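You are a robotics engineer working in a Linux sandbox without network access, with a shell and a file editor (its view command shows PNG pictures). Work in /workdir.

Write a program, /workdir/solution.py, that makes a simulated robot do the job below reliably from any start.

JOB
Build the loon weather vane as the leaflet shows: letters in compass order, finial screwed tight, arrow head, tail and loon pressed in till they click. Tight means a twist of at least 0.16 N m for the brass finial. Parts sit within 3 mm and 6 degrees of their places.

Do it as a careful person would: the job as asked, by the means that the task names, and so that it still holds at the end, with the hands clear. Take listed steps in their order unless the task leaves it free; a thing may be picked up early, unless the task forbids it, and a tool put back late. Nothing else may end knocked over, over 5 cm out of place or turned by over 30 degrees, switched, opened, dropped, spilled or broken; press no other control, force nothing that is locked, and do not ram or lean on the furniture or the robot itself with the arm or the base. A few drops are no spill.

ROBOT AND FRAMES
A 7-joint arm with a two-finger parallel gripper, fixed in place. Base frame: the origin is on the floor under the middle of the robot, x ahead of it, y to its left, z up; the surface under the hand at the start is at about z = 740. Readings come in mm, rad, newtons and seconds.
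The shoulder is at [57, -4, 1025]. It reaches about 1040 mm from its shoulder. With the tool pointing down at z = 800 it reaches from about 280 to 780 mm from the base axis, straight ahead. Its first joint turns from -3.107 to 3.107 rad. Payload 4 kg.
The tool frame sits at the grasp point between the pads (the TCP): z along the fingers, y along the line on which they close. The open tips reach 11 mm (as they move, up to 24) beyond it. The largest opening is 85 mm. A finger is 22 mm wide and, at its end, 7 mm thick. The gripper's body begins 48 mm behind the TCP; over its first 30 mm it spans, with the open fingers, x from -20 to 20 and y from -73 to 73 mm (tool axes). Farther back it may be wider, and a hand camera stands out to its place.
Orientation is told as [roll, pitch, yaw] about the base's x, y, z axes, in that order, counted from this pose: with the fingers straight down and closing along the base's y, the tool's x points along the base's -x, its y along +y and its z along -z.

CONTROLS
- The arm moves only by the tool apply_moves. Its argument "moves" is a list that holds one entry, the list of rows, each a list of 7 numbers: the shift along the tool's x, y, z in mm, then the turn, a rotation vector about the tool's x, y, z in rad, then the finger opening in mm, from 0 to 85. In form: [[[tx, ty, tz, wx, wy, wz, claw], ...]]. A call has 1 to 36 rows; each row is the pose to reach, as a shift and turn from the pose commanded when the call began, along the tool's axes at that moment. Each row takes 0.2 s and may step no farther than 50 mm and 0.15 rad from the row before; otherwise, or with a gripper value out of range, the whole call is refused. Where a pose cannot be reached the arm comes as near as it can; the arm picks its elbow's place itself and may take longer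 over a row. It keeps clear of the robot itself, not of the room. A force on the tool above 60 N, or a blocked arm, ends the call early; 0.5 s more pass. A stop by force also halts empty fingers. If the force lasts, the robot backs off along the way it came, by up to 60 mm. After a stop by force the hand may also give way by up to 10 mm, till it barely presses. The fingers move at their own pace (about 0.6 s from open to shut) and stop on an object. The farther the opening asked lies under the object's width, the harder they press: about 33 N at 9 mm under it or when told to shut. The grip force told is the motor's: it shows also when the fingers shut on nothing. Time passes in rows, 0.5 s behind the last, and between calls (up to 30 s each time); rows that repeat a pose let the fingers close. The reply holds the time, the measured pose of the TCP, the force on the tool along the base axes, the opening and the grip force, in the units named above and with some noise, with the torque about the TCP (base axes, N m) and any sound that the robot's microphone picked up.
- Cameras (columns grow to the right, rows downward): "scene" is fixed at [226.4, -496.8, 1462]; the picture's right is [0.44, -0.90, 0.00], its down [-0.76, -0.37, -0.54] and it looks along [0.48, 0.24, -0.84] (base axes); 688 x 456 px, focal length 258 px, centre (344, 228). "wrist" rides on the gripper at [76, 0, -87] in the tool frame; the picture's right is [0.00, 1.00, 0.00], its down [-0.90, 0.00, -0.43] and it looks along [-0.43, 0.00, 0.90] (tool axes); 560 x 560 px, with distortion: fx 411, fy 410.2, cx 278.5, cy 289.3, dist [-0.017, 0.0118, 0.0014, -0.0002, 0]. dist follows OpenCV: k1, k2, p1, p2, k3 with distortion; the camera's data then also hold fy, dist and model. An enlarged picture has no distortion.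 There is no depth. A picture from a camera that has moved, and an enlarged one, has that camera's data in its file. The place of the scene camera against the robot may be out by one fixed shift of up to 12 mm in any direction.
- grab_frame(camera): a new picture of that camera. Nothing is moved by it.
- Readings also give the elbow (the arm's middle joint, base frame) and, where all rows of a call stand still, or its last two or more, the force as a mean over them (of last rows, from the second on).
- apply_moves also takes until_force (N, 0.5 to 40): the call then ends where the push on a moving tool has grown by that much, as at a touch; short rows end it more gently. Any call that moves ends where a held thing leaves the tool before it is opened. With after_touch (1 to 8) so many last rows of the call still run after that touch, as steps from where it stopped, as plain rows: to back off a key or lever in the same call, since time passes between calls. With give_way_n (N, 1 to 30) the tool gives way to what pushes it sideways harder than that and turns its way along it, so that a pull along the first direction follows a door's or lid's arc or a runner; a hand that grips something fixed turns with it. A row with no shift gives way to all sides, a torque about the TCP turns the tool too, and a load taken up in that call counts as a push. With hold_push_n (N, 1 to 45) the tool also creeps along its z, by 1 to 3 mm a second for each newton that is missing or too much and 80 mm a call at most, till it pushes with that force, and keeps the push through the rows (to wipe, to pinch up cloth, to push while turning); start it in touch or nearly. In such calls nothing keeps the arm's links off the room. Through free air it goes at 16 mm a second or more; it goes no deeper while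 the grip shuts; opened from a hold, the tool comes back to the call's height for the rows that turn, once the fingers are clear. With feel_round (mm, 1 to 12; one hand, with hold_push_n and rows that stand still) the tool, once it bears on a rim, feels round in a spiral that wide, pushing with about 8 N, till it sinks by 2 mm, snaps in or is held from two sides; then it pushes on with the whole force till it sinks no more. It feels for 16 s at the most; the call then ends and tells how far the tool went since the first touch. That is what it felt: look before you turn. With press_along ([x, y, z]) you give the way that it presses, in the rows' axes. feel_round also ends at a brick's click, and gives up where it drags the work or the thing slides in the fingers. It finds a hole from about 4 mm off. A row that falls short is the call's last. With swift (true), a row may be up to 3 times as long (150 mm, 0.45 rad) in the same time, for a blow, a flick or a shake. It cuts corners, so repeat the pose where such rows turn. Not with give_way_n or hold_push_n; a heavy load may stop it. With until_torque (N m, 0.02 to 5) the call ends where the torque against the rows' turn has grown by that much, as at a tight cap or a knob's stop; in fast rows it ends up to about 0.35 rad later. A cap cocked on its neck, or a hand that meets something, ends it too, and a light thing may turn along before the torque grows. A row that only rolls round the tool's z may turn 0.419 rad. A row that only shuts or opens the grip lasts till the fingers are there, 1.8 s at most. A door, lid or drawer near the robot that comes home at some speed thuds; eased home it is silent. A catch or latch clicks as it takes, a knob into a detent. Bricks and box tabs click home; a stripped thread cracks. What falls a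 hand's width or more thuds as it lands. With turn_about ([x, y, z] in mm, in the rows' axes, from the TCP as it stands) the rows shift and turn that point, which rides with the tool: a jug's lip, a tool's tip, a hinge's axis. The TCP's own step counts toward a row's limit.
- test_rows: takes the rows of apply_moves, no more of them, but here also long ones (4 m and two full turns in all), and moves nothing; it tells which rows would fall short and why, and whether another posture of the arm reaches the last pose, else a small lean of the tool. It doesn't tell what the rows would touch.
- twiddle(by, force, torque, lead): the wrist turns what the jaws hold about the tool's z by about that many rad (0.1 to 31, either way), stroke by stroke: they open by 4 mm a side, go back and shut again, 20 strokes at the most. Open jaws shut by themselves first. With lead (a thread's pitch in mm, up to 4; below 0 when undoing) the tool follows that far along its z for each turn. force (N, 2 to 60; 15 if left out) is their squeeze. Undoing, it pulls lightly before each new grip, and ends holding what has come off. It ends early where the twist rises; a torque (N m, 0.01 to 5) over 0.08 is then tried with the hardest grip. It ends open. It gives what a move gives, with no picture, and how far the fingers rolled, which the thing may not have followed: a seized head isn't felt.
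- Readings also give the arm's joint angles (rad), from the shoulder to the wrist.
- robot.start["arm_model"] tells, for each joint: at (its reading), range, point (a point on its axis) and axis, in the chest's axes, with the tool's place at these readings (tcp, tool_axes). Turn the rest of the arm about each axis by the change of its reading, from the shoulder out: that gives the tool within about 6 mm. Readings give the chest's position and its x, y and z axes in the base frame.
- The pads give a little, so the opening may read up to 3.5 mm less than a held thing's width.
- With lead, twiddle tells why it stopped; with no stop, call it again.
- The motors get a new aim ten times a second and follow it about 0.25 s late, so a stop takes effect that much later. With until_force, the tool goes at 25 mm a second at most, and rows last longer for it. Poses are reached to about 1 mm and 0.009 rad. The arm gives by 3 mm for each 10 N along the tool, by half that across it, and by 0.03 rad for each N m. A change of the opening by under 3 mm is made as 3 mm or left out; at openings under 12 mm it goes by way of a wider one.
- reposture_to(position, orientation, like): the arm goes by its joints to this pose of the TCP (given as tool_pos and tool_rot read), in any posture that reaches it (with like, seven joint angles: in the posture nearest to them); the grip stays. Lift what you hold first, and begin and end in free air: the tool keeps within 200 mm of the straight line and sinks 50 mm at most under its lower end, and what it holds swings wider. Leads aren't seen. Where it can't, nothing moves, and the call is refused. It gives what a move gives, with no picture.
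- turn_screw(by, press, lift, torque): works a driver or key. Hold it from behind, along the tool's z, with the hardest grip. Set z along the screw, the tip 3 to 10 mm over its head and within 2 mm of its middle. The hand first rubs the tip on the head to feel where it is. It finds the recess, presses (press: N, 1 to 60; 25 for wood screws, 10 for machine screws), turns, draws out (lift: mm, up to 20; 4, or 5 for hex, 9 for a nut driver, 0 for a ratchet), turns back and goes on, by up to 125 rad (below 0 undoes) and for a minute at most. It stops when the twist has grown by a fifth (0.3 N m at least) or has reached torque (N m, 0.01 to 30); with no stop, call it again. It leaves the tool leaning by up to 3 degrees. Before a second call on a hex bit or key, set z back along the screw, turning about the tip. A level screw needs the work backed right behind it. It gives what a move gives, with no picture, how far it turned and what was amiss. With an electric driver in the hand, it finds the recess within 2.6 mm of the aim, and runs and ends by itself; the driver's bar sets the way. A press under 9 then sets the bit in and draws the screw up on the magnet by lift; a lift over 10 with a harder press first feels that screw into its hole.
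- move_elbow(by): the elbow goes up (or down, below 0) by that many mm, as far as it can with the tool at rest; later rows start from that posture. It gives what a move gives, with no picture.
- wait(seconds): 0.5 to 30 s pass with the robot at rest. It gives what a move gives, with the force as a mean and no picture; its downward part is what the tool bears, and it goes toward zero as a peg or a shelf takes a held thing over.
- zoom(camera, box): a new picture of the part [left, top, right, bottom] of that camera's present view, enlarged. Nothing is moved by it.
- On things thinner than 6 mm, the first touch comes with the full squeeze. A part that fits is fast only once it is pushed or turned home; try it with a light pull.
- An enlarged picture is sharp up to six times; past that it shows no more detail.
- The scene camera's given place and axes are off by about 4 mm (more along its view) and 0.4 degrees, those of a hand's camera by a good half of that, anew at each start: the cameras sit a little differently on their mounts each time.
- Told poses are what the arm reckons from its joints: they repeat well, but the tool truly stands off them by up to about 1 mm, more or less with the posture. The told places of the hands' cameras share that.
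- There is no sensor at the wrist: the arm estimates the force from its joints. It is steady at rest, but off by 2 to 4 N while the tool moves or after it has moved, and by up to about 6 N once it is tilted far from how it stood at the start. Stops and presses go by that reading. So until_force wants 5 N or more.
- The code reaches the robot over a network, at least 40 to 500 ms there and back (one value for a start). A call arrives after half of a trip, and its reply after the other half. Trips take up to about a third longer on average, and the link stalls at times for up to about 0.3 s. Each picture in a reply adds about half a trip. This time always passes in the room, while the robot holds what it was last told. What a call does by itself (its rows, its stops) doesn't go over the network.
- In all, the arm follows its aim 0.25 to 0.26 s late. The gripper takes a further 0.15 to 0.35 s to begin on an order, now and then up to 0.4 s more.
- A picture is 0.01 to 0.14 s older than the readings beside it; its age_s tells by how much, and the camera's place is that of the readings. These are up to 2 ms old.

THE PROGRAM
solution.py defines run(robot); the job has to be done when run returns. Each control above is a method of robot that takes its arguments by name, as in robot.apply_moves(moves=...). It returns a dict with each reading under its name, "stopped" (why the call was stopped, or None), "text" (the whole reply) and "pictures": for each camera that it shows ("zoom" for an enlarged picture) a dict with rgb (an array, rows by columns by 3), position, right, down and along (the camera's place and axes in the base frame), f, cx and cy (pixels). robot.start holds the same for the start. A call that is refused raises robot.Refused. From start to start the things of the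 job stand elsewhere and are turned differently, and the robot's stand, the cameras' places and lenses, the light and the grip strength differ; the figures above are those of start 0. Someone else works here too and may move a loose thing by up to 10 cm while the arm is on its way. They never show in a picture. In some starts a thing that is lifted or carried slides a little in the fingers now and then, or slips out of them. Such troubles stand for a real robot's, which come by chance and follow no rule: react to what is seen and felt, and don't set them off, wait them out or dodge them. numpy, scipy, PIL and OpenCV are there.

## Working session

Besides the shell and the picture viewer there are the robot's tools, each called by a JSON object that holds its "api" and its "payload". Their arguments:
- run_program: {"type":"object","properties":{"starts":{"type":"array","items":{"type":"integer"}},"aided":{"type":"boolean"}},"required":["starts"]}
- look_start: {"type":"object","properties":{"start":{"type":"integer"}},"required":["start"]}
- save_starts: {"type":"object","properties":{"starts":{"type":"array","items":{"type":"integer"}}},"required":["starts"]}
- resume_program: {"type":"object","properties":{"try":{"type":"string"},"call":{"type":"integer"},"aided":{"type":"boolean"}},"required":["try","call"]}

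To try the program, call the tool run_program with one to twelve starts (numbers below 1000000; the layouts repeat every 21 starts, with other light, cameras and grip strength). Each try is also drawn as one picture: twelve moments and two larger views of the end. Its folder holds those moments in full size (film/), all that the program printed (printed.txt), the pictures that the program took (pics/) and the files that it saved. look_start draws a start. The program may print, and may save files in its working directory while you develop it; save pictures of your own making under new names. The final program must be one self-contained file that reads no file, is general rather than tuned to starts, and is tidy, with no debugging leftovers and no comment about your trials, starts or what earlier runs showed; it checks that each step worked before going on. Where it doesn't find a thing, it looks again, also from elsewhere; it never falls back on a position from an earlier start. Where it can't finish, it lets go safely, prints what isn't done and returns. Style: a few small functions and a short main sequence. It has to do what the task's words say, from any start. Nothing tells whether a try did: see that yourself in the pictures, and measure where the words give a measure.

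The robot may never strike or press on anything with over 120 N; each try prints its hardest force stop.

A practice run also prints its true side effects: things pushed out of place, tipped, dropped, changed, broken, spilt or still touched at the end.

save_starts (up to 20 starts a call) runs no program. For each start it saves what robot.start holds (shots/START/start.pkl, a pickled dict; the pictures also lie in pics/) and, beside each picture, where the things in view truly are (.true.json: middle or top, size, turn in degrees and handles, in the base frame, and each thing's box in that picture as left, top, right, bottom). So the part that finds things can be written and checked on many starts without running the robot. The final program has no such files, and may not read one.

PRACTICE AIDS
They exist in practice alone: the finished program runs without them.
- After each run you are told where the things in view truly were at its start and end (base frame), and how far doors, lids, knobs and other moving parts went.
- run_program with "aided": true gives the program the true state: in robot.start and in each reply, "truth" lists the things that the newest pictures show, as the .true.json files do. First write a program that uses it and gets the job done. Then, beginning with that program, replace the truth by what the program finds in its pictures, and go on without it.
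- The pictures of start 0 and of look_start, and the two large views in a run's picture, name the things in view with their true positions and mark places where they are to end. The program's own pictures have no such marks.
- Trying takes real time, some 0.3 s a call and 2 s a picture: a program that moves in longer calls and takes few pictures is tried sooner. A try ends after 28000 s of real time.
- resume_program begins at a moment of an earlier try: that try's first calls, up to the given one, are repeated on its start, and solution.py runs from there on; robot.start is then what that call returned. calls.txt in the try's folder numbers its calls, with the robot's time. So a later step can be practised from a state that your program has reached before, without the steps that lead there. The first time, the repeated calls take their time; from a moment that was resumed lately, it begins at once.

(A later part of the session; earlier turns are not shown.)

```bash
cd /workdir; cat src/g_find.py
```

```text
# ---------------------------------------------------------------- finding things

def table_colours(view):
    """Where the picture shows the table's light wood and where the blue strips on its ends."""
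    hue, saturation, value = cv2.split(cv2.cvtColor(cv2.blur(view.rgb, (3, 3)) / np.float32(255), cv2.COLOR_RGB2HSV))
    wood = (hue > 28) & (hue < 60) & (saturation > 0.18)
    wood &= value > 0.55 * np.percentile(value * wood, 98)
    return np.dstack([wood, (hue > 190) & (hue < 235) & (saturation > 0.18)]).astype(np.float32)


def find_table(views):
    """The pose of the table's top: x points away from the robot, y to the end that stands at the wall."""
    cell, half = 10, np.array(TABLE_SIZE) / 2
    x, y = np.abs(grid_on(np.eye(4), *(half // cell * cell + 50), cell)[..., :2]).transpose(2, 0, 1)
    top = (x < half[0]) & (y < half[1])
    strips = top & (y > half[1] - 44)
    pattern = np.dstack([np.where(top & ~strips, 1, -2), np.where(strips, 5, -1)]).astype(np.float32)
    ground = grid_on(shift(z=TABLE_TOP), 1500, 1500, cell)
    seen = sum(view.shows(ground)[..., None] * (sample(table_colours(view), view.project(ground)) - np.float32([0.3, 0.1]))
               for view in views)
    trials = []
    for yaw in np.radians(np.arange(-60, 61, 1.0)):
        grid = grid_on(turn("z", yaw) @ shift(700, 0, TABLE_TOP), 700, 1200, cell)
        scores = cv2.matchTemplate(sample(seen, (grid[..., 1::-1] + 1500) / cell), pattern, cv2.TM_CCORR)
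        middle = np.unravel_index(scores.argmax(), scores.shape) + np.array(x.shape) // 2
        trials.append((scores.max(), shift(*grid[tuple(middle)]) @ turn("z", yaw)))
    return max(trials, key=lambda trial: trial[0])[1]


def ramp(values, zero, one):
    return np.clip((values - zero) / (one - zero), 0, 1)


def cover(groups, size):
    """A mask of the convex hulls of these groups of pixels."""
    mask = np.zeros(size, np.uint8)
    for group in filter(len, groups):
        corners = np.clip(group.reshape(-1, 2) * 16, -1e7, 1e7).astype(np.int32)
        cv2.fillConvexPoly(mask, cv2.convexHull(corners), 1, shift=4)
    return mask


def against_wood(tone, wood, clipped):
    """How each pixel differs from the wood; as clipping shifts hues, clipped pixels are compared among themselves."""
    tone = tone - (np.median(tone[wood], axis=0) if wood.any() else 0)
    for alike in (clipped, ~clipped):
        if np.sum(wood & alike) > 500:
            tone[alike, :2] -= np.median(tone[wood & alike, :2], axis=0)
    return tone


class Overview:
    """The table's part of a view, sorted into materials by how its colours differ from the wood's."""

    def __init__(self, view, table):
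        self.view, self.size = view, view.rgb.shape[:2]
        self.open, between_strips = self.area(table, 20), self.area(table, 70)
        self.open[self.behind(view.screens)] = 0
        tone = np.log(cv2.GaussianBlur(view.rgb.astype(np.float32), (0, 0), 1) + 8)
        tone = np.dstack([tone[..., 0] - tone[..., 1], tone[..., 2] - tone[..., 1], tone[..., 1]])
        wood, strips = cv2.split(table_colours(view))
        self.wood = np.mean(wood * self.open)
        red, blue, light = cv2.split(against_wood(tone, wood * self.open > 0, view.rgb.max(-1) > 250))
        grey = ramp(blue, 0.08, 0.18) * ramp(red, 0.12, 0.04)
        grey *= np.maximum(between_strips, 1 - cv2.dilate(strips, np.ones((7, 7))))
        redness = ramp(red + 0.55 * blue, -0.03, 0.05)
        materials = {"iron": grey * ramp(light, -0.2, -0.4), "white": grey * ramp(light, -0.45, -0.25),
                     "copper": ramp(red, 0.14, 0.28) * redness, "brass": ramp(blue, -0.2, -0.4) * (1 - redness),
                     "glare": np.maximum(ramp(light, 0.08, 0.16) * ramp(blue, 0.0, 0.06), ramp(view.rgb.min(-1) / 255, 0.88, 0.96))}
        self.materials = {material: np.uint8(255 * likeness) for material, likeness in materials.items()}

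    def area(self, table, end_margin):
        spots = grid_on(table, TABLE_SIZE[0] / 2, TABLE_SIZE[1] / 2 - end_margin, 4)
        return cover([self.view.project(spots[self.view.shows(spots, -30)])], self.size)

    def behind(self, triangles):
        return cv2.dilate(cover(self.view.project(triangles), self.size), np.ones((9, 9))) > 0

    def blank(self, name, pose):
        """Leaves a known thing out; of the mast, on whose plate a part may lie, only its own colours."""
        for mask in (self.materials["iron"], self.materials["glare"]) if name == "mast" else (self.open,):
            mask[self.behind(apply(pose, SHAPES[name].triangles))] = 0

    def seen(self, material, points):
        """For each point, how much it looks like the material and whether it is in sight."""
        pixels, clear = self.view.project(points), 255 - self.materials["glare"] * (material != "white")
        sight = sample(self.open * clear, pixels) / 255 * self.view.shows(points, 0)
        return np.dstack([sample(self.materials[material], pixels) / 255 * sight, sight]).astype(np.float32)


MATERIALS = {"iron": ("mast", "cross", "shaft", "loon"), "copper": ("large ball", "small ball", "tail", "head"),
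             "brass": ("finial", "sleeve", *"NESW"), "white": ("leaflet", "ring")}
MATERIAL_OF = {name: material for material, names in MATERIALS.items() for name in names}


class Silhouette:
    """The pieces of a part that have its material, lying on the table in one of the ways it can."""

    def __init__(self, name, rest):
        pieces = SHAPES[name].pieces[:2 if name == "mast" else None]
        if name == "ring":
            pieces = [np.roll(pieces[0], k, axis=1)[:, :5] for k in range(0, 32, 4)]
        pieces = [apply(rest, piece).reshape(-1, 3) for piece in pieces]
        corners = np.concatenate(pieces)
        self.middle = (corners.min(0) + corners.max(0)) / 2
        self.pieces, self.rest = [piece - self.middle for piece in pieces], shift(*-self.middle) @ rest
        self.radius = np.linalg.norm(corners - self.middle, axis=1).max()
        self.material, self.cell = MATERIAL_OF[name], max(1.4, self.radius / 42)
        self.half = int(1.25 * self.radius / self.cell) + 4
        period = 2 * PI / (TURNS.get(name, 1) if upright(rest) else 1)
        self.yaws = np.arange(0, period - 0.01, 0.27 if self.radius < 50 else 0.15)
        if name in ("shaft", "leaflet"):
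            self.yaws = np.arange(0, period, 0.08) if name == "shaft" else np.arange(-5, 6) * 0.06

    def mask(self, eye, yaw):
        """The shadow that it casts on the level of its middle when lit from eye, which is told from there."""
        pieces = [apply(turn("z", yaw), piece) for piece in self.pieces]
        flat = [eye + (piece - eye) * eye[2] / np.maximum(eye[2] - piece[:, 2:], 20) for piece in pieces]
        side = 2 * self.half + 1
        mask = cover([3 * (piece[:, 1::-1] / self.cell + self.half) + 1 for piece in flat], (3 * side, 3 * side))
        return cv2.resize(mask.astype(np.float32), (side, side), interpolation=cv2.INTER_AREA)

    def spots(self, overviews, table):
        """The places where most of its material shows."""
        grid = grid_on(table @ shift(z=self.middle[2]), *np.array(TABLE_SIZE) / 2, 4)
        seen = sum(overview.seen(self.material, grid) for overview in overviews)
        likeness = seen[..., 0] / np.maximum(seen[..., 1], 1)
        blur = 0.1 * self.cell * np.sqrt(self.mask(np.array([0, 300, 600]), 0).sum())
        amount = cv2.GaussianBlur(likeness, (0, 0), blur) - cv2.GaussianBlur(likeness, (0, 0), 2.2 * blur)
        peaks = (amount == cv2.dilate(amount, np.ones((9, 9)))) & (amount > 0.005)
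        return grid[peaks][np.argsort(-amount[peaks])[:16]]

    def match(self, overviews, spot):
        """Its overlap with its material in the pictures where that is largest near spot, and that pose."""
        steps = int(0.7 * self.radius / self.cell)
        grid = grid_on(shift(*spot), *[(self.half + steps) * self.cell] * 2, self.cell)
        sights = {}
        for overview in overviews:
            if overview.view.shows(grid[::8, ::8]).any():
                eye = tuple(overview.view.eye - spot)
                sights[eye] = sights.get(eye, 0) + overview.seen(self.material, grid)
        size = [fft.next_fast_len(len(grid), True)] * 2
        sights = {eye: fft.rfft2(seen.transpose(2, 0, 1), size) for eye, seen in sights.items()}
        best = 0.0, shift(*spot) @ self.rest
        for yaw in self.yaws if sights else ():
            common, total = 0, 0
            for eye, (likeness, sight) in sights.items():
                mask = self.mask(np.array(eye), yaw)
                inside, halo = fft.rfft2(np.stack([mask, cv2.dilate(mask, np.ones((7, 7))) - mask]), size).conj()
                common, total = common + likeness * inside, total + sight * inside + likeness * halo
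            common, total = fft.irfft2(np.stack([common, total]), size)[:, :2 * steps + 1, :2 * steps + 1]
            overlap = common / (total + 0.25 * mask.sum())
            if overlap.max() > best[0]:
                offset = (np.array(np.unravel_index(overlap.argmax(), overlap.shape)) - steps) * self.cell
                best = overlap.max(), shift(*spot) @ shift(*offset) @ turn("z", yaw) @ self.rest
        return best


def matches(overviews, table, name, rests):
    """The likely poses of a part, each with a score from its colour and its edges."""
    shape, rough, found = SHAPES[name], [], []
    for rest in rests:
        silhouette = Silhouette(name, rest)
        rough += [silhouette.match(overviews, spot) for spot in silhouette.spots(overviews, table)]
    rough.sort(key=lambda match: -match[0])
    for overlap, pose in [match for match in rough[:8] if match[0] > max(0.15, 0.6 * rough[0][0])]:
        views = [overview.view for overview in overviews if overview.view.shows(apply(pose, shape.points), 10).any()]
        for yaw in (0,) if name in (*TURNS, "leaflet") and upright(pose) else (0, PI):
            turned = nudged(pose, shift(*apply(pose, shape.middle)), (0, 0, 0, 0, 0, yaw))
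            reach = 30 if name == "leaflet" else 7
            turned, share = fit(shape, turned, views, (reach, reach, 0, 0, 0, 0.13 if shape.radius < 100 else 0.06), tries=1)
            found.append((overlap * share, name, turned))
    return found


def on_edges(name):
    """The ways in which a flat part can stand on a side of its outline without tipping."""
    hull, middle = ConvexHull(SHAPES[name].corners[:, ::2].round(1)), SHAPES[name].points[:, ::2].mean(0)
    sides = zip(hull.equations, hull.points[hull.simplices])
    return [lying(name, turn("y", np.arctan2(x, -z))) for (x, z, _), (a, b) in sides
            if np.linalg.norm(b - a) > 8 and (middle - a) @ (b - a) > 0 > (middle - b) @ (b - a)]


def rests(name, fallen):
    """The ways in which a thing is laid out, and those in which it may lie after a fall."""
    on_side = [lying(name, turn("x", way * PI / 2)) for way in (1, -1)]
    if name in STANDS:
        sag = shift(z=0.4) @ turn("y", 0.045) if name == "head" else np.eye(4)
        return [shift(z=stand_height(name)) @ sag] + (on_side + on_edges(name)) * fallen
    if name == "finial":
        return on_side[:1] + [np.eye(4)] * fallen
    if "ball" in name:
        on_side[1] = lying(name, turn("x", 1.1))
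    return [np.eye(4)] + on_side[:{"ring": 0, "cross": 0, "sleeve": 1}.get(name, 2)] * fallen


def any_tilts(name):
    """The ways in which a fallen part may lean on something or lie on top of it."""
    tips = np.arange(-4, 5) * PI / 8
    spins = [np.linspace(0, 2 * PI, 1 if name in ROUND else max(round(16 * np.cos(tip)), 1), False) for tip in tips]
    tilts = [turn("x", tip + PI / 2 * (name in ROUND)) @ turn("y", spin) for tip, some in zip(tips, spins) for spin in some]
    return [shift(z=lift) @ lying(name, tilt) for tilt in tilts for lift in (0, 10, 24)]


def best_of(found, least):
    """The best poses such that no two things share a name or a place."""
    poses = {}
    for score, name, pose in sorted(found, key=lambda match: -match[0]):
        apart = all(np.linalg.norm(middle_of(name, pose) - middle_of(*other)) > 24 for other in poses.items())
        if score > least and apart and name not in poses:
            poses[name] = pose
    return poses


def lookout(point):
    """A pose high up from which the hand's camera looks out at this point of the table."""
    reach = np.linalg.norm((point - SHOULDER)[:2])
    radius = np.clip(reach - 200, 380, 520)
    lean = CAMERA_TILT + np.arctan2(reach - radius + 15, 560)
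    return shift(*SHOULDER[:2], TABLE_TOP + 450) @ turn("z", azimuth(point)) @ shift(radius) @ aimed(0, lean)


def viewing(arm, point, heading, slant, distance):
    """The tool's pose in which the camera looks at a point, slanting from straight down towards heading."""
    tool = aimed(heading, CAMERA_TILT + slant)
    return shift(*point - apply(tool @ arm.mount, (0, 0, distance))) @ tool


def scan_from(arm, tool):
    """Goes to a lookout and takes enlarged pictures of all that it shows of the table."""
    arm.travel(tool)
    whole, views = arm.expected_view(arm.tool), []
    pixels = whole.project(grid_on(arm.things["table"], *np.array(TABLE_SIZE) / 2 + 40, 20))
    for corner in itertools.product(range(3), repeat=2):
        tile = len(whole.rgb) / 3 * np.r_[corner, np.add(corner, 1)]
        if np.all((pixels > tile[:2]) & (pixels < tile[2:]), axis=-1).sum() > 20:
            views.append(arm.zoom(tile))
            views[-1].screens = arm.hand_screens(arm.tool)
    return views


def searching(arm):
    """Yields lookouts, each showing most of what has been seen least, first near where the lost things were."""
    table, screens, options = arm.things["table"], arm.screens(None), []
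    cells = grid_on(table @ shift(z=10), *np.array(TABLE_SIZE) / 2 - 15, 30).reshape(-1, 3)
    wanted = 0.003 + sum(np.exp(-np.linalg.norm((cells - place)[:, :2], axis=1) / 90) for place in arm.lost.values())
    for spot, heading, slant in itertools.product(grid_on(table, 240, 480, 160).reshape(-1, 3), range(6), (-0.4, 0.15, 0.55)):
        tool = viewing(arm, spot, azimuth(spot) + heading * PI / 3, slant, 520)
        if Obstacles({"table": table}).strain([tool], arm.bodies()) < 0.2:
            view = arm.expected_view(tool)
            shown = view.shows(cells, 25) & (np.linalg.norm(cells - view.eye, axis=1) < 680)
            shown[shown] = ~hidden(view, cells[shown], np.concatenate([screens, arm.hand_screens(tool)]))
            options.append((tool, view.eye, shown))
    while options:
        tool, eye, shown = max(options, key=lambda option: wanted @ option[2])
        wanted = np.where(shown, 0.25, 1) * wanted
        options = [option for option in options if np.linalg.norm(option[1] - eye) > 130]
        yield tool


def side_view(arm, name, elsewhere=False):
    """The easiest pose from which the camera has a clear, slanting view of a part."""
    pose, options = arm.things[name], []
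    middle, points, screens = middle_of(name, pose), apply(pose, SHAPES[name].points[::7]), arm.screens(name)
    joints, eye = joints_for(arm.tool), arm.expected_view(arm.tool).eye
    for heading, slant in itertools.product(np.arange(18) * PI / 9, (-0.95, -0.75, -0.45, 0.4, 0.6, 0.8)):
        tool = viewing(arm, middle, heading, slant, 280)
        view = arm.expected_view(tool)
        if leeway(tool) > 0 and np.linalg.norm(view.eye - eye) > 150 * elsewhere:
            blocked = hidden(view, points, np.concatenate([screens, arm.hand_screens(tool)])).mean()
            sight = unit(view.eye - middle) @ pose[:3, :3]
            facing = np.hypot(*sight[:2]) if name in TURNS else abs(sight[1])
            options.append((tool, 4 * (blocked + 1 - facing) + 0.15 * np.abs(joints_for(tool) - joints).max(), [tool]))
    tool = Obstacles(arm.things, arm.held).easiest(options, arm.bodies())[1]
    if tool is None:
        raise Setback(f"found no view of the {name}")
    return tool


def fit_to_all(name, pose, views, spread, frame=None):
    """Fits a part to several views; each scores it apart, as they don't quite agree on its place."""
    pose, share = fit(SHAPES[name], pose, views, spread, frame, 3)
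    if len(views) > 1:
        share = np.mean([fit(SHAPES[name], pose, [view], (2.5, 2.5, 0, 0, 0, 0), tries=1)[1] for view in views])
    return share, name, pose


def overviews_of(arm, views):
    """The pictures that show some of the table, sorted into materials and without the things that are known."""
    overviews = [overview for overview in (Overview(view, arm.things["table"]) for view in views) if overview.wood > 0.03]
    for name, overview in itertools.product(arm.things.keys() & SHAPES.keys() - arm.lost.keys() - {arm.held}, overviews):
        overview.blank(name, arm.things[name])
    return overviews


def tilted_matches(name, middle, views, overviews):
    """Scores the poses near middle, tilted any way, in which the part best covers its material in the overviews."""
    silhouettes = [Silhouette(name, rest) for rest in any_tilts(name)]
    rough = [silhouette.match(overviews, np.r_[middle[:2], TABLE_TOP + silhouette.middle[2]]) for silhouette in silhouettes]
    poses = []
    for _, pose in sorted(rough, key=lambda match: -match[0]):
        poses += [pose] * (len(poses) < 14 and all(angle_between(pose, known) > 0.3 for known in poses))
    return [fit_to_all(name, pose, views, (6, 6, 7, 0.38, 0.38, 0.13)) for pose in poses]


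def look_closer(arm, name, poses):
    """Scores the likely poses of a part, and of the lost letters that it might be, by pictures from the side."""
    middle, views, wider, found = middle_of(name, poses[0]), [], [], []
    for look in range(1 + (name in arm.fallen)):
        arm.travel(side_view(arm, name, elsewhere=look > 0))
        views.append(arm.look(middle, 2 * SHAPES[name].radius + 35, name))
        wider += [arm.look(middle, 2 * SHAPES[name].radius + 150)] if name in arm.fallen else []
    names = [other for other in "NESW" if other in arm.lost] if name in "NESW" and upright(poses[0]) else [name]
    for other, pose, yaw in itertools.product(names, poses, (0, PI)):
        pose = nudged(pose, shift(*middle_of(name, pose)), (0, 0, 0, 0, 0, yaw))
        frame = shift(*middle_of(name, pose)) @ turn("z", yaw_of(pose))
        spread = np.clip(SHAPES[name].radius / 2.5, 8, 20), 8, 0, 0, 0, PI / 2 if "ball" in name else 0.13
        found.append(fit_to_all(other, pose, views, spread, frame))
    tilted = []
    for stage in range(2 * (name in arm.fallen)):
        if max(found + tilted, key=lambda match: match[0])[0] < 0.66:
            tilted += tilted_matches(name, middle, views, overviews_of(arm, wider)) if stage else [
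                fit_to_all(other, shift(z=6) @ pose, views, (6, 6, 9, 0.38, 0.38, 0.13))
                for _, other, pose in sorted(found, key=lambda match: -match[0])[:3]]
    return found + [(share - 0.06, other, pose) for share, other, pose in tilted]


def find_parts(overviews, table, wanted, least):
    """The likely poses, best first, of things that are given with the ways they may rest.

    Each find is blanked out, which uncovers the less plain ones.
    """
    poses, new = {}, True
    while new:
        found = [match for name in wanted if name not in poses for match in matches(overviews, table, name, wanted[name])]
        new = best_of(found, max([least] + [0.45 * match[0] for match in found]))
        for name, best in new.items():
            poses[name] = [best]
            for _, other, pose in sorted(found, key=lambda match: -match[0]):
                if other == name and np.linalg.norm(middle_of(name, pose) - middle_of(name, best)) < 24:
                    poses[name] += [pose] * all(np.abs(pose[2, :3] - known[2, :3]).max() > 0.1 for known in poses[name])
            for overview in overviews:
                overview.blank(name, best)
    return poses


def find_lost(arm, views):
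    """Finds what these pictures show of the lost things, and looks closer where a pose doesn't show from afar."""
    table, lost = arm.things["table"], set(arm.lost)
    overviews = overviews_of(arm, views)
    furniture = {"leaflet": [turn("z", yaw_of(table) - PI / 2)], "mast": [np.eye(4)]}
    for name, poses in find_parts(overviews, table, {name: furniture[name] for name in furniture if name in lost}, 0.04).items():
        known = arm.things.get(name, np.eye(4))
        arm.find(name, min(turned_alike(name, poses[0]), key=lambda pose: angle_between(pose, known)))
    finds = find_parts(overviews, table, {name: rests(name, name in arm.fallen) for name in ORDER if name in lost}, 0.12)
    arm.things.update({name: poses[0] for name, poses in finds.items()})
    unsure = [name for name in finds if name in (*arm.fallen, *STANDS, "shaft", "finial")]
    try:
        found = [match for name in sorted(unsure, key=lambda name: azimuth(arm.things[name][:3, 3]))
                 for match in look_closer(arm, name, finds[name])]
    finally:
        sure = {name: pose for name, pose in ((name, arm.things.pop(name)) for name in finds) if name not in unsure}
    for name, pose in {**sure, **best_of(found, 0.47)}.items():
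        backwards = name == "W" and upright(pose) and pose[:3, 0] @ table[:3, 1] > 0
        arm.find(name, pose @ turn("z", PI * backwards))


def survey(arm):
    """Finds the table, the leaflet, the mast and the parts from four lookouts along the table."""
    table = arm.things["table"]
    places = [apply(table, (-110, y, 0)) for y in (-450, -150, 150, 450)]
    places.sort(key=lambda place: -place[1] * apply(inverse(table), arm.tool[:3, 3])[1])
    views = [view for place in places for view in scan_from(arm, lookout(place))]
    arm.things["table"] = find_table(views)
    find_lost(arm, views)


def search(arm):
    """Looks for the lost things from one place after another; what doesn't show up may have fallen over."""
    if not arm.held:
        arm.grip(WIDEST)
    lookouts = searching(arm)
    for _ in range(5):
        find_lost(arm, [view for tool in itertools.islice(lookouts, 2) for view in scan_from(arm, tool)])
        arm.fallen.update(arm.lost)
        if not arm.lost:
            return
    raise Setback("can't find the " + " and the ".join(arm.lost))
```

{"api": "run_program", "payload": {"starts": [200,201]}}

```text
start 200: the program ran to its end; ended at 3834 s after 2101 calls; force stops 0; side effects: none; picture: runs/037_start200/film.png
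truly, at the start (base frame, mm): weather vane mast middle [559.0, 277.0, 858.0], turned -93.0 degrees; large copper ball middle [422.0, 154.0, 765.0], turned -52.0 degrees; compass cross middle [559.0, 516.0, 750.0], turned 177.0 degrees; north letter middle [344.0, 512.0, 780.0], turned -94.0 degrees; east letter middle [355.0, 651.0, 780.0], turned -94.0 degrees; south letter middle [339.0, 442.0, 780.0], turned -94.0 degrees; west letter middle [350.0, 581.0, 781.0], turned -94.0 degrees; small copper ball middle [448.0, 38.0, 758.0], turned -91.0 degrees; long brass sleeve middle [631.0, -52.0, 761.0], turned -116.0 degrees; arrow shaft middle [764.0, -95.0, 754.0], turned 59.0 degrees; white bearing ring middle [600.0, -5.0, 744.0], turned 93.0 degrees; brass finial middle [627.0, 748.0, 754.0], turned -49.0 degrees; arrow head middle [507.0, -127.0, 777.0], turned -93.0 degrees; loon figure middle [512.0, -15.0, 804.0], turned -93.0 degrees; arrow tail middle [517.0, 99.0, 776.0], turned -93.0 degrees; ornament holder middle [513.0, -9.0, 763.0], turned -93.0 degrees
truly, at the end (base frame, mm): weather vane mast middle [559.0, 276.0, 858.0], turned -93.0 degrees; large copper ball middle [559.0, 276.0, 805.0], turned -9.0 degrees; compass cross middle [558.0, 277.0, 841.0], turned -93.0 degrees; north letter middle [554.0, 179.0, 866.0], turned -93.0 degrees; east letter middle [460.0, 282.0, 866.0], turned 177.0 degrees; south letter middle [564.0, 374.0, 866.0], turned -93.0 degrees; west letter middle [657.0, 272.0, 867.0], turned 177.0 degrees; small copper ball middle [559.0, 277.0, 869.0], turned 52.0 degrees; long brass sleeve middle [559.0, 276.0, 907.0], turned 120.0 degrees; arrow shaft middle [559.0, 277.0, 941.0], turned 178.0 degrees; white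 bearing ring middle [559.0, 276.0, 960.0], turned 134.0 degrees; brass finial middle [559.0, 276.0, 989.0], turned 134.0 degrees; arrow head middle [401.0, 283.0, 939.0], turned 178.0 degrees; loon figure middle [483.0, 280.0, 966.0], turned 178.0 degrees; arrow tail middle [722.0, 270.0, 938.0], turned 177.0 degrees
Setback: the finial slipped out of the fingers
Setback: found no grasp for the finial
Setback: can't find the finial
Setback: can't find the finial
Setback: can't find the finial
Setback: can't find the finial
Setback: the tail slipped out of the fingers
The weather vane is built.

start 201: the program ran to its end; ended at 1317 s after 641 calls; force stops 0; side effects: none; picture: runs/037_start201/film.png
truly, at the start (base frame, mm): weather vane mast middle [427.0, -420.0, 858.0], turned -46.0 degrees; large copper ball middle [365.0, -264.0, 765.0], turned -49.0 degrees; compass cross middle [694.0, -245.0, 750.0], turned -107.0 degrees; north letter middle [487.0, -171.0, 780.0], turned -130.0 degrees; east letter middle [577.0, -64.0, 780.0], turned -130.0 degrees; south letter middle [442.0, -224.0, 780.0], turned -130.0 degrees; west letter middle [532.0, -117.0, 781.0], turned -130.0 degrees; small copper ball middle [287.0, -369.0, 758.0], turned -94.0 degrees; long brass sleeve middle [533.0, -532.0, 761.0], turned -97.0 degrees; arrow shaft middle [304.0, -735.0, 754.0], turned -131.0 degrees; white bearing ring middle [206.0, -480.0, 744.0], turned 118.0 degrees; brass finial middle [841.0, -89.0, 754.0], turned 62.0 degrees; arrow head middle [131.0, -700.0, 777.0], turned -146.0 degrees; loon figure middle [223.0, -637.0, 804.0], turned -146.0 degrees; arrow tail middle [318.0, -573.0, 776.0], turned -146.0 degrees; letter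 holder middle [510.0, -144.0, 752.0], turned -130.0 degrees
truly, at the end (base frame, mm): weather vane mast middle [428.0, -421.0, 858.0], turned -46.0 degrees; large copper ball middle [427.0, -421.0, 805.0], turned 99.0 degrees; compass cross middle [427.0, -421.0, 841.0], turned -136.0 degrees; north letter middle [498.0, -352.0, 866.0], turned 44.0 degrees; east letter middle [496.0, -491.0, 866.0], turned -46.0 degrees; south letter middle [357.0, -489.0, 866.0], turned 44.0 degrees; west letter middle [359.0, -350.0, 867.0], turned -46.0 degrees; small copper ball middle [428.0, -421.0, 869.0], turned 4.0 degrees; arrow shaft middle [428.0, -421.0, 941.0], turned -45.0 degrees; white bearing ring middle [427.0, -420.0, 960.0], turned 27.0 degrees; brass finial middle [428.0, -421.0, 989.0], turned -107.0 degrees; arrow head middle [539.0, -533.0, 939.0], turned -45.0 degrees; loon figure middle [481.0, -475.0, 966.0], turned -46.0 degrees; arrow tail middle [313.0, -305.0, 938.0], turned -45.0 degrees; leaflet middle [709.0, -653.0, 873.0], turned -138.0 degrees
Setback: the small ball isn't where it was
Setback: can't bring the small ball to its place as it is held
Setback: can't bring the small ball to its place as it is held
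The weather vane is built.
```

```bash
cd /workdir; ls runs/037_start200 runs/037_start201; head -5 runs/037_start201/calls.txt | cut -c1-200; ls runs/037_start201/pics | wc -l
```

```text
runs/037_start200:
calls.txt
film
film.png
pics
printed.txt
solution.py

runs/037_start201:
calls.txt
film
film.png
pics
printed.txt
solution.py
1 0.1 s zoom
2 0.3 s zoom
3 3.1 s apply_moves
4 5.8 s move_elbow
5 7.0 s wait
514
```

View /workdir/runs/037_start200/film.png

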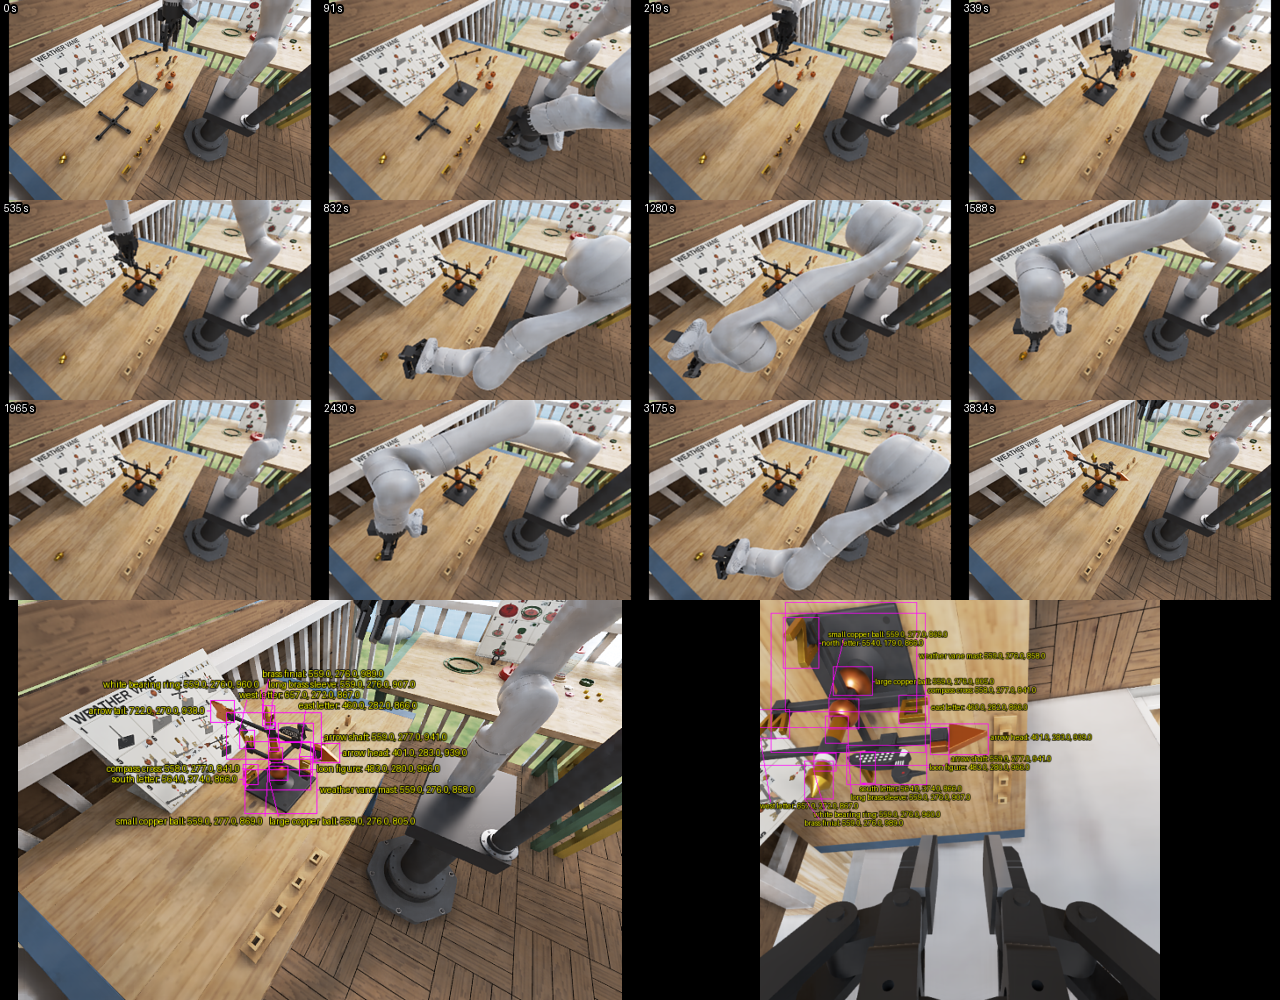

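```bash
cd /workdir; cmp solution.py runs/037_start201/solution.py && echo same; for d in runs/036_start22 runs/036_start27 runs/037_start200 runs/037_start201 runs/030_start15 runs/030_start16 runs/030_start17 runs/030_start18 runs/030_start19 runs/030_start4; do echo $d $(stat -c '%y' $d/solution.py | cut -c12-19) $(ls -tr --time-style=+%T -l $d/pics | sed -n '2p;$p' | awk '{print $6}') $(stat -c '%y' $d/film.png | cut -c12-19) $(wc -l < $d/calls.txt); done; stat -c '%y' solution.py; grep -nE "open\(|pickle|truth|debug|TODO" solution.py
```

```text
same
runs/036_start22 09:22:33 00:00:00 00:00:00 00:00:00 97
runs/036_start27 09:22:33 00:00:00 00:00:00 00:00:00 94
runs/037_start200 09:30:01 00:00:00 00:00:00 00:00:00 2101
runs/037_start201 09:30:00 00:00:00 00:00:00 00:00:00 641
runs/030_start15 23:59:26 00:00:00 00:00:00 00:00:00 663
runs/030_start16 23:59:30 00:00:00 00:00:00 00:00:00 549
runs/030_start17 23:59:30 00:00:00 00:00:00 00:00:00 606
runs/030_start18 23:59:30 00:00:00 00:00:00 00:00:00 521
runs/030_start19 23:59:42 00:00:00 00:00:00 00:00:00 541
runs/030_start4 23:59:48 00:00:00 00:00:00 00:00:00 569
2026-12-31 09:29:46.517801190 +0000
```

View /workdir/runs/037_start201/film.png

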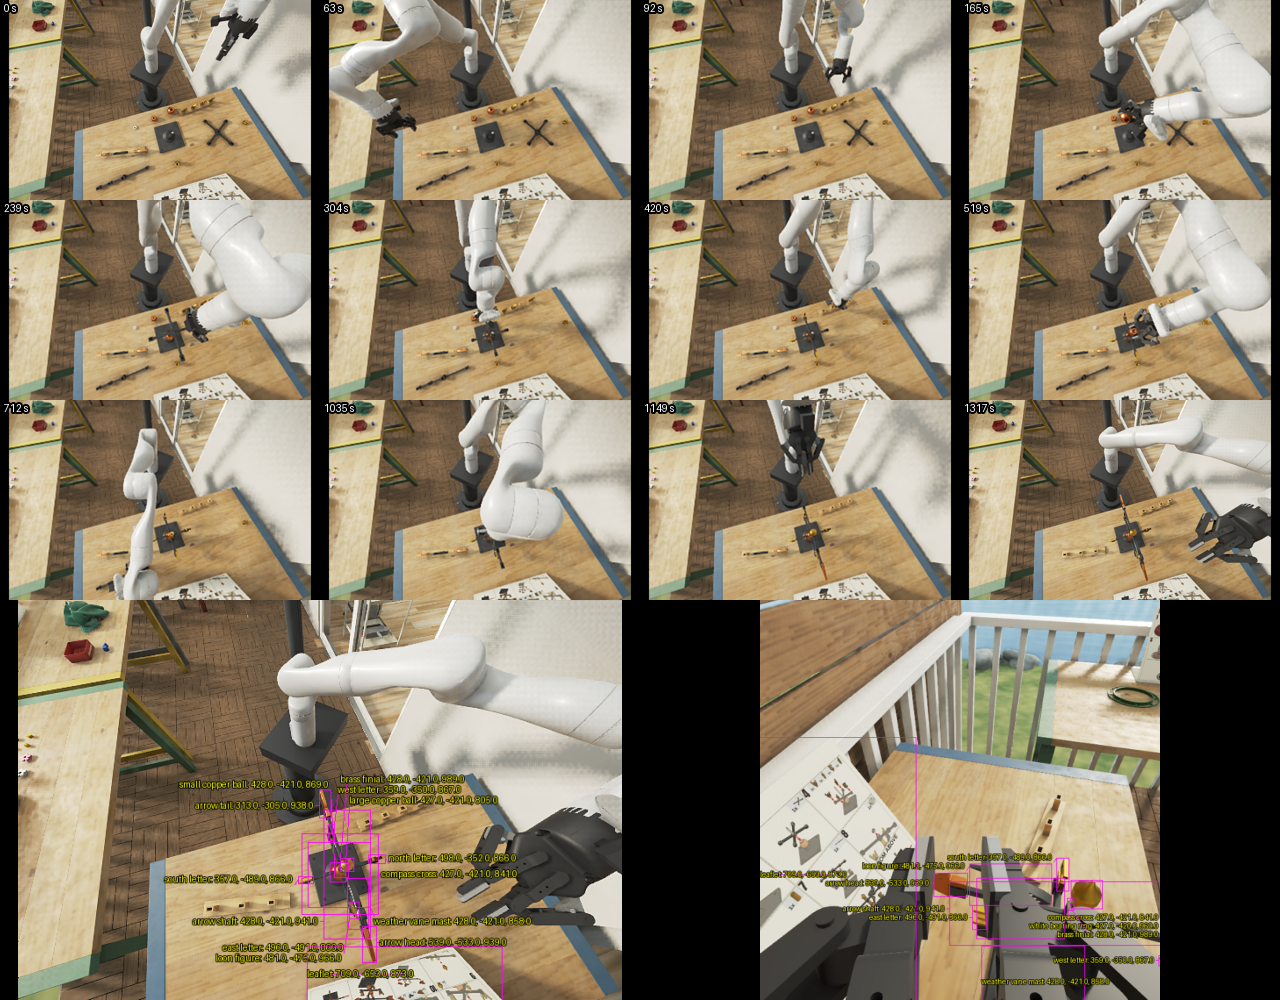

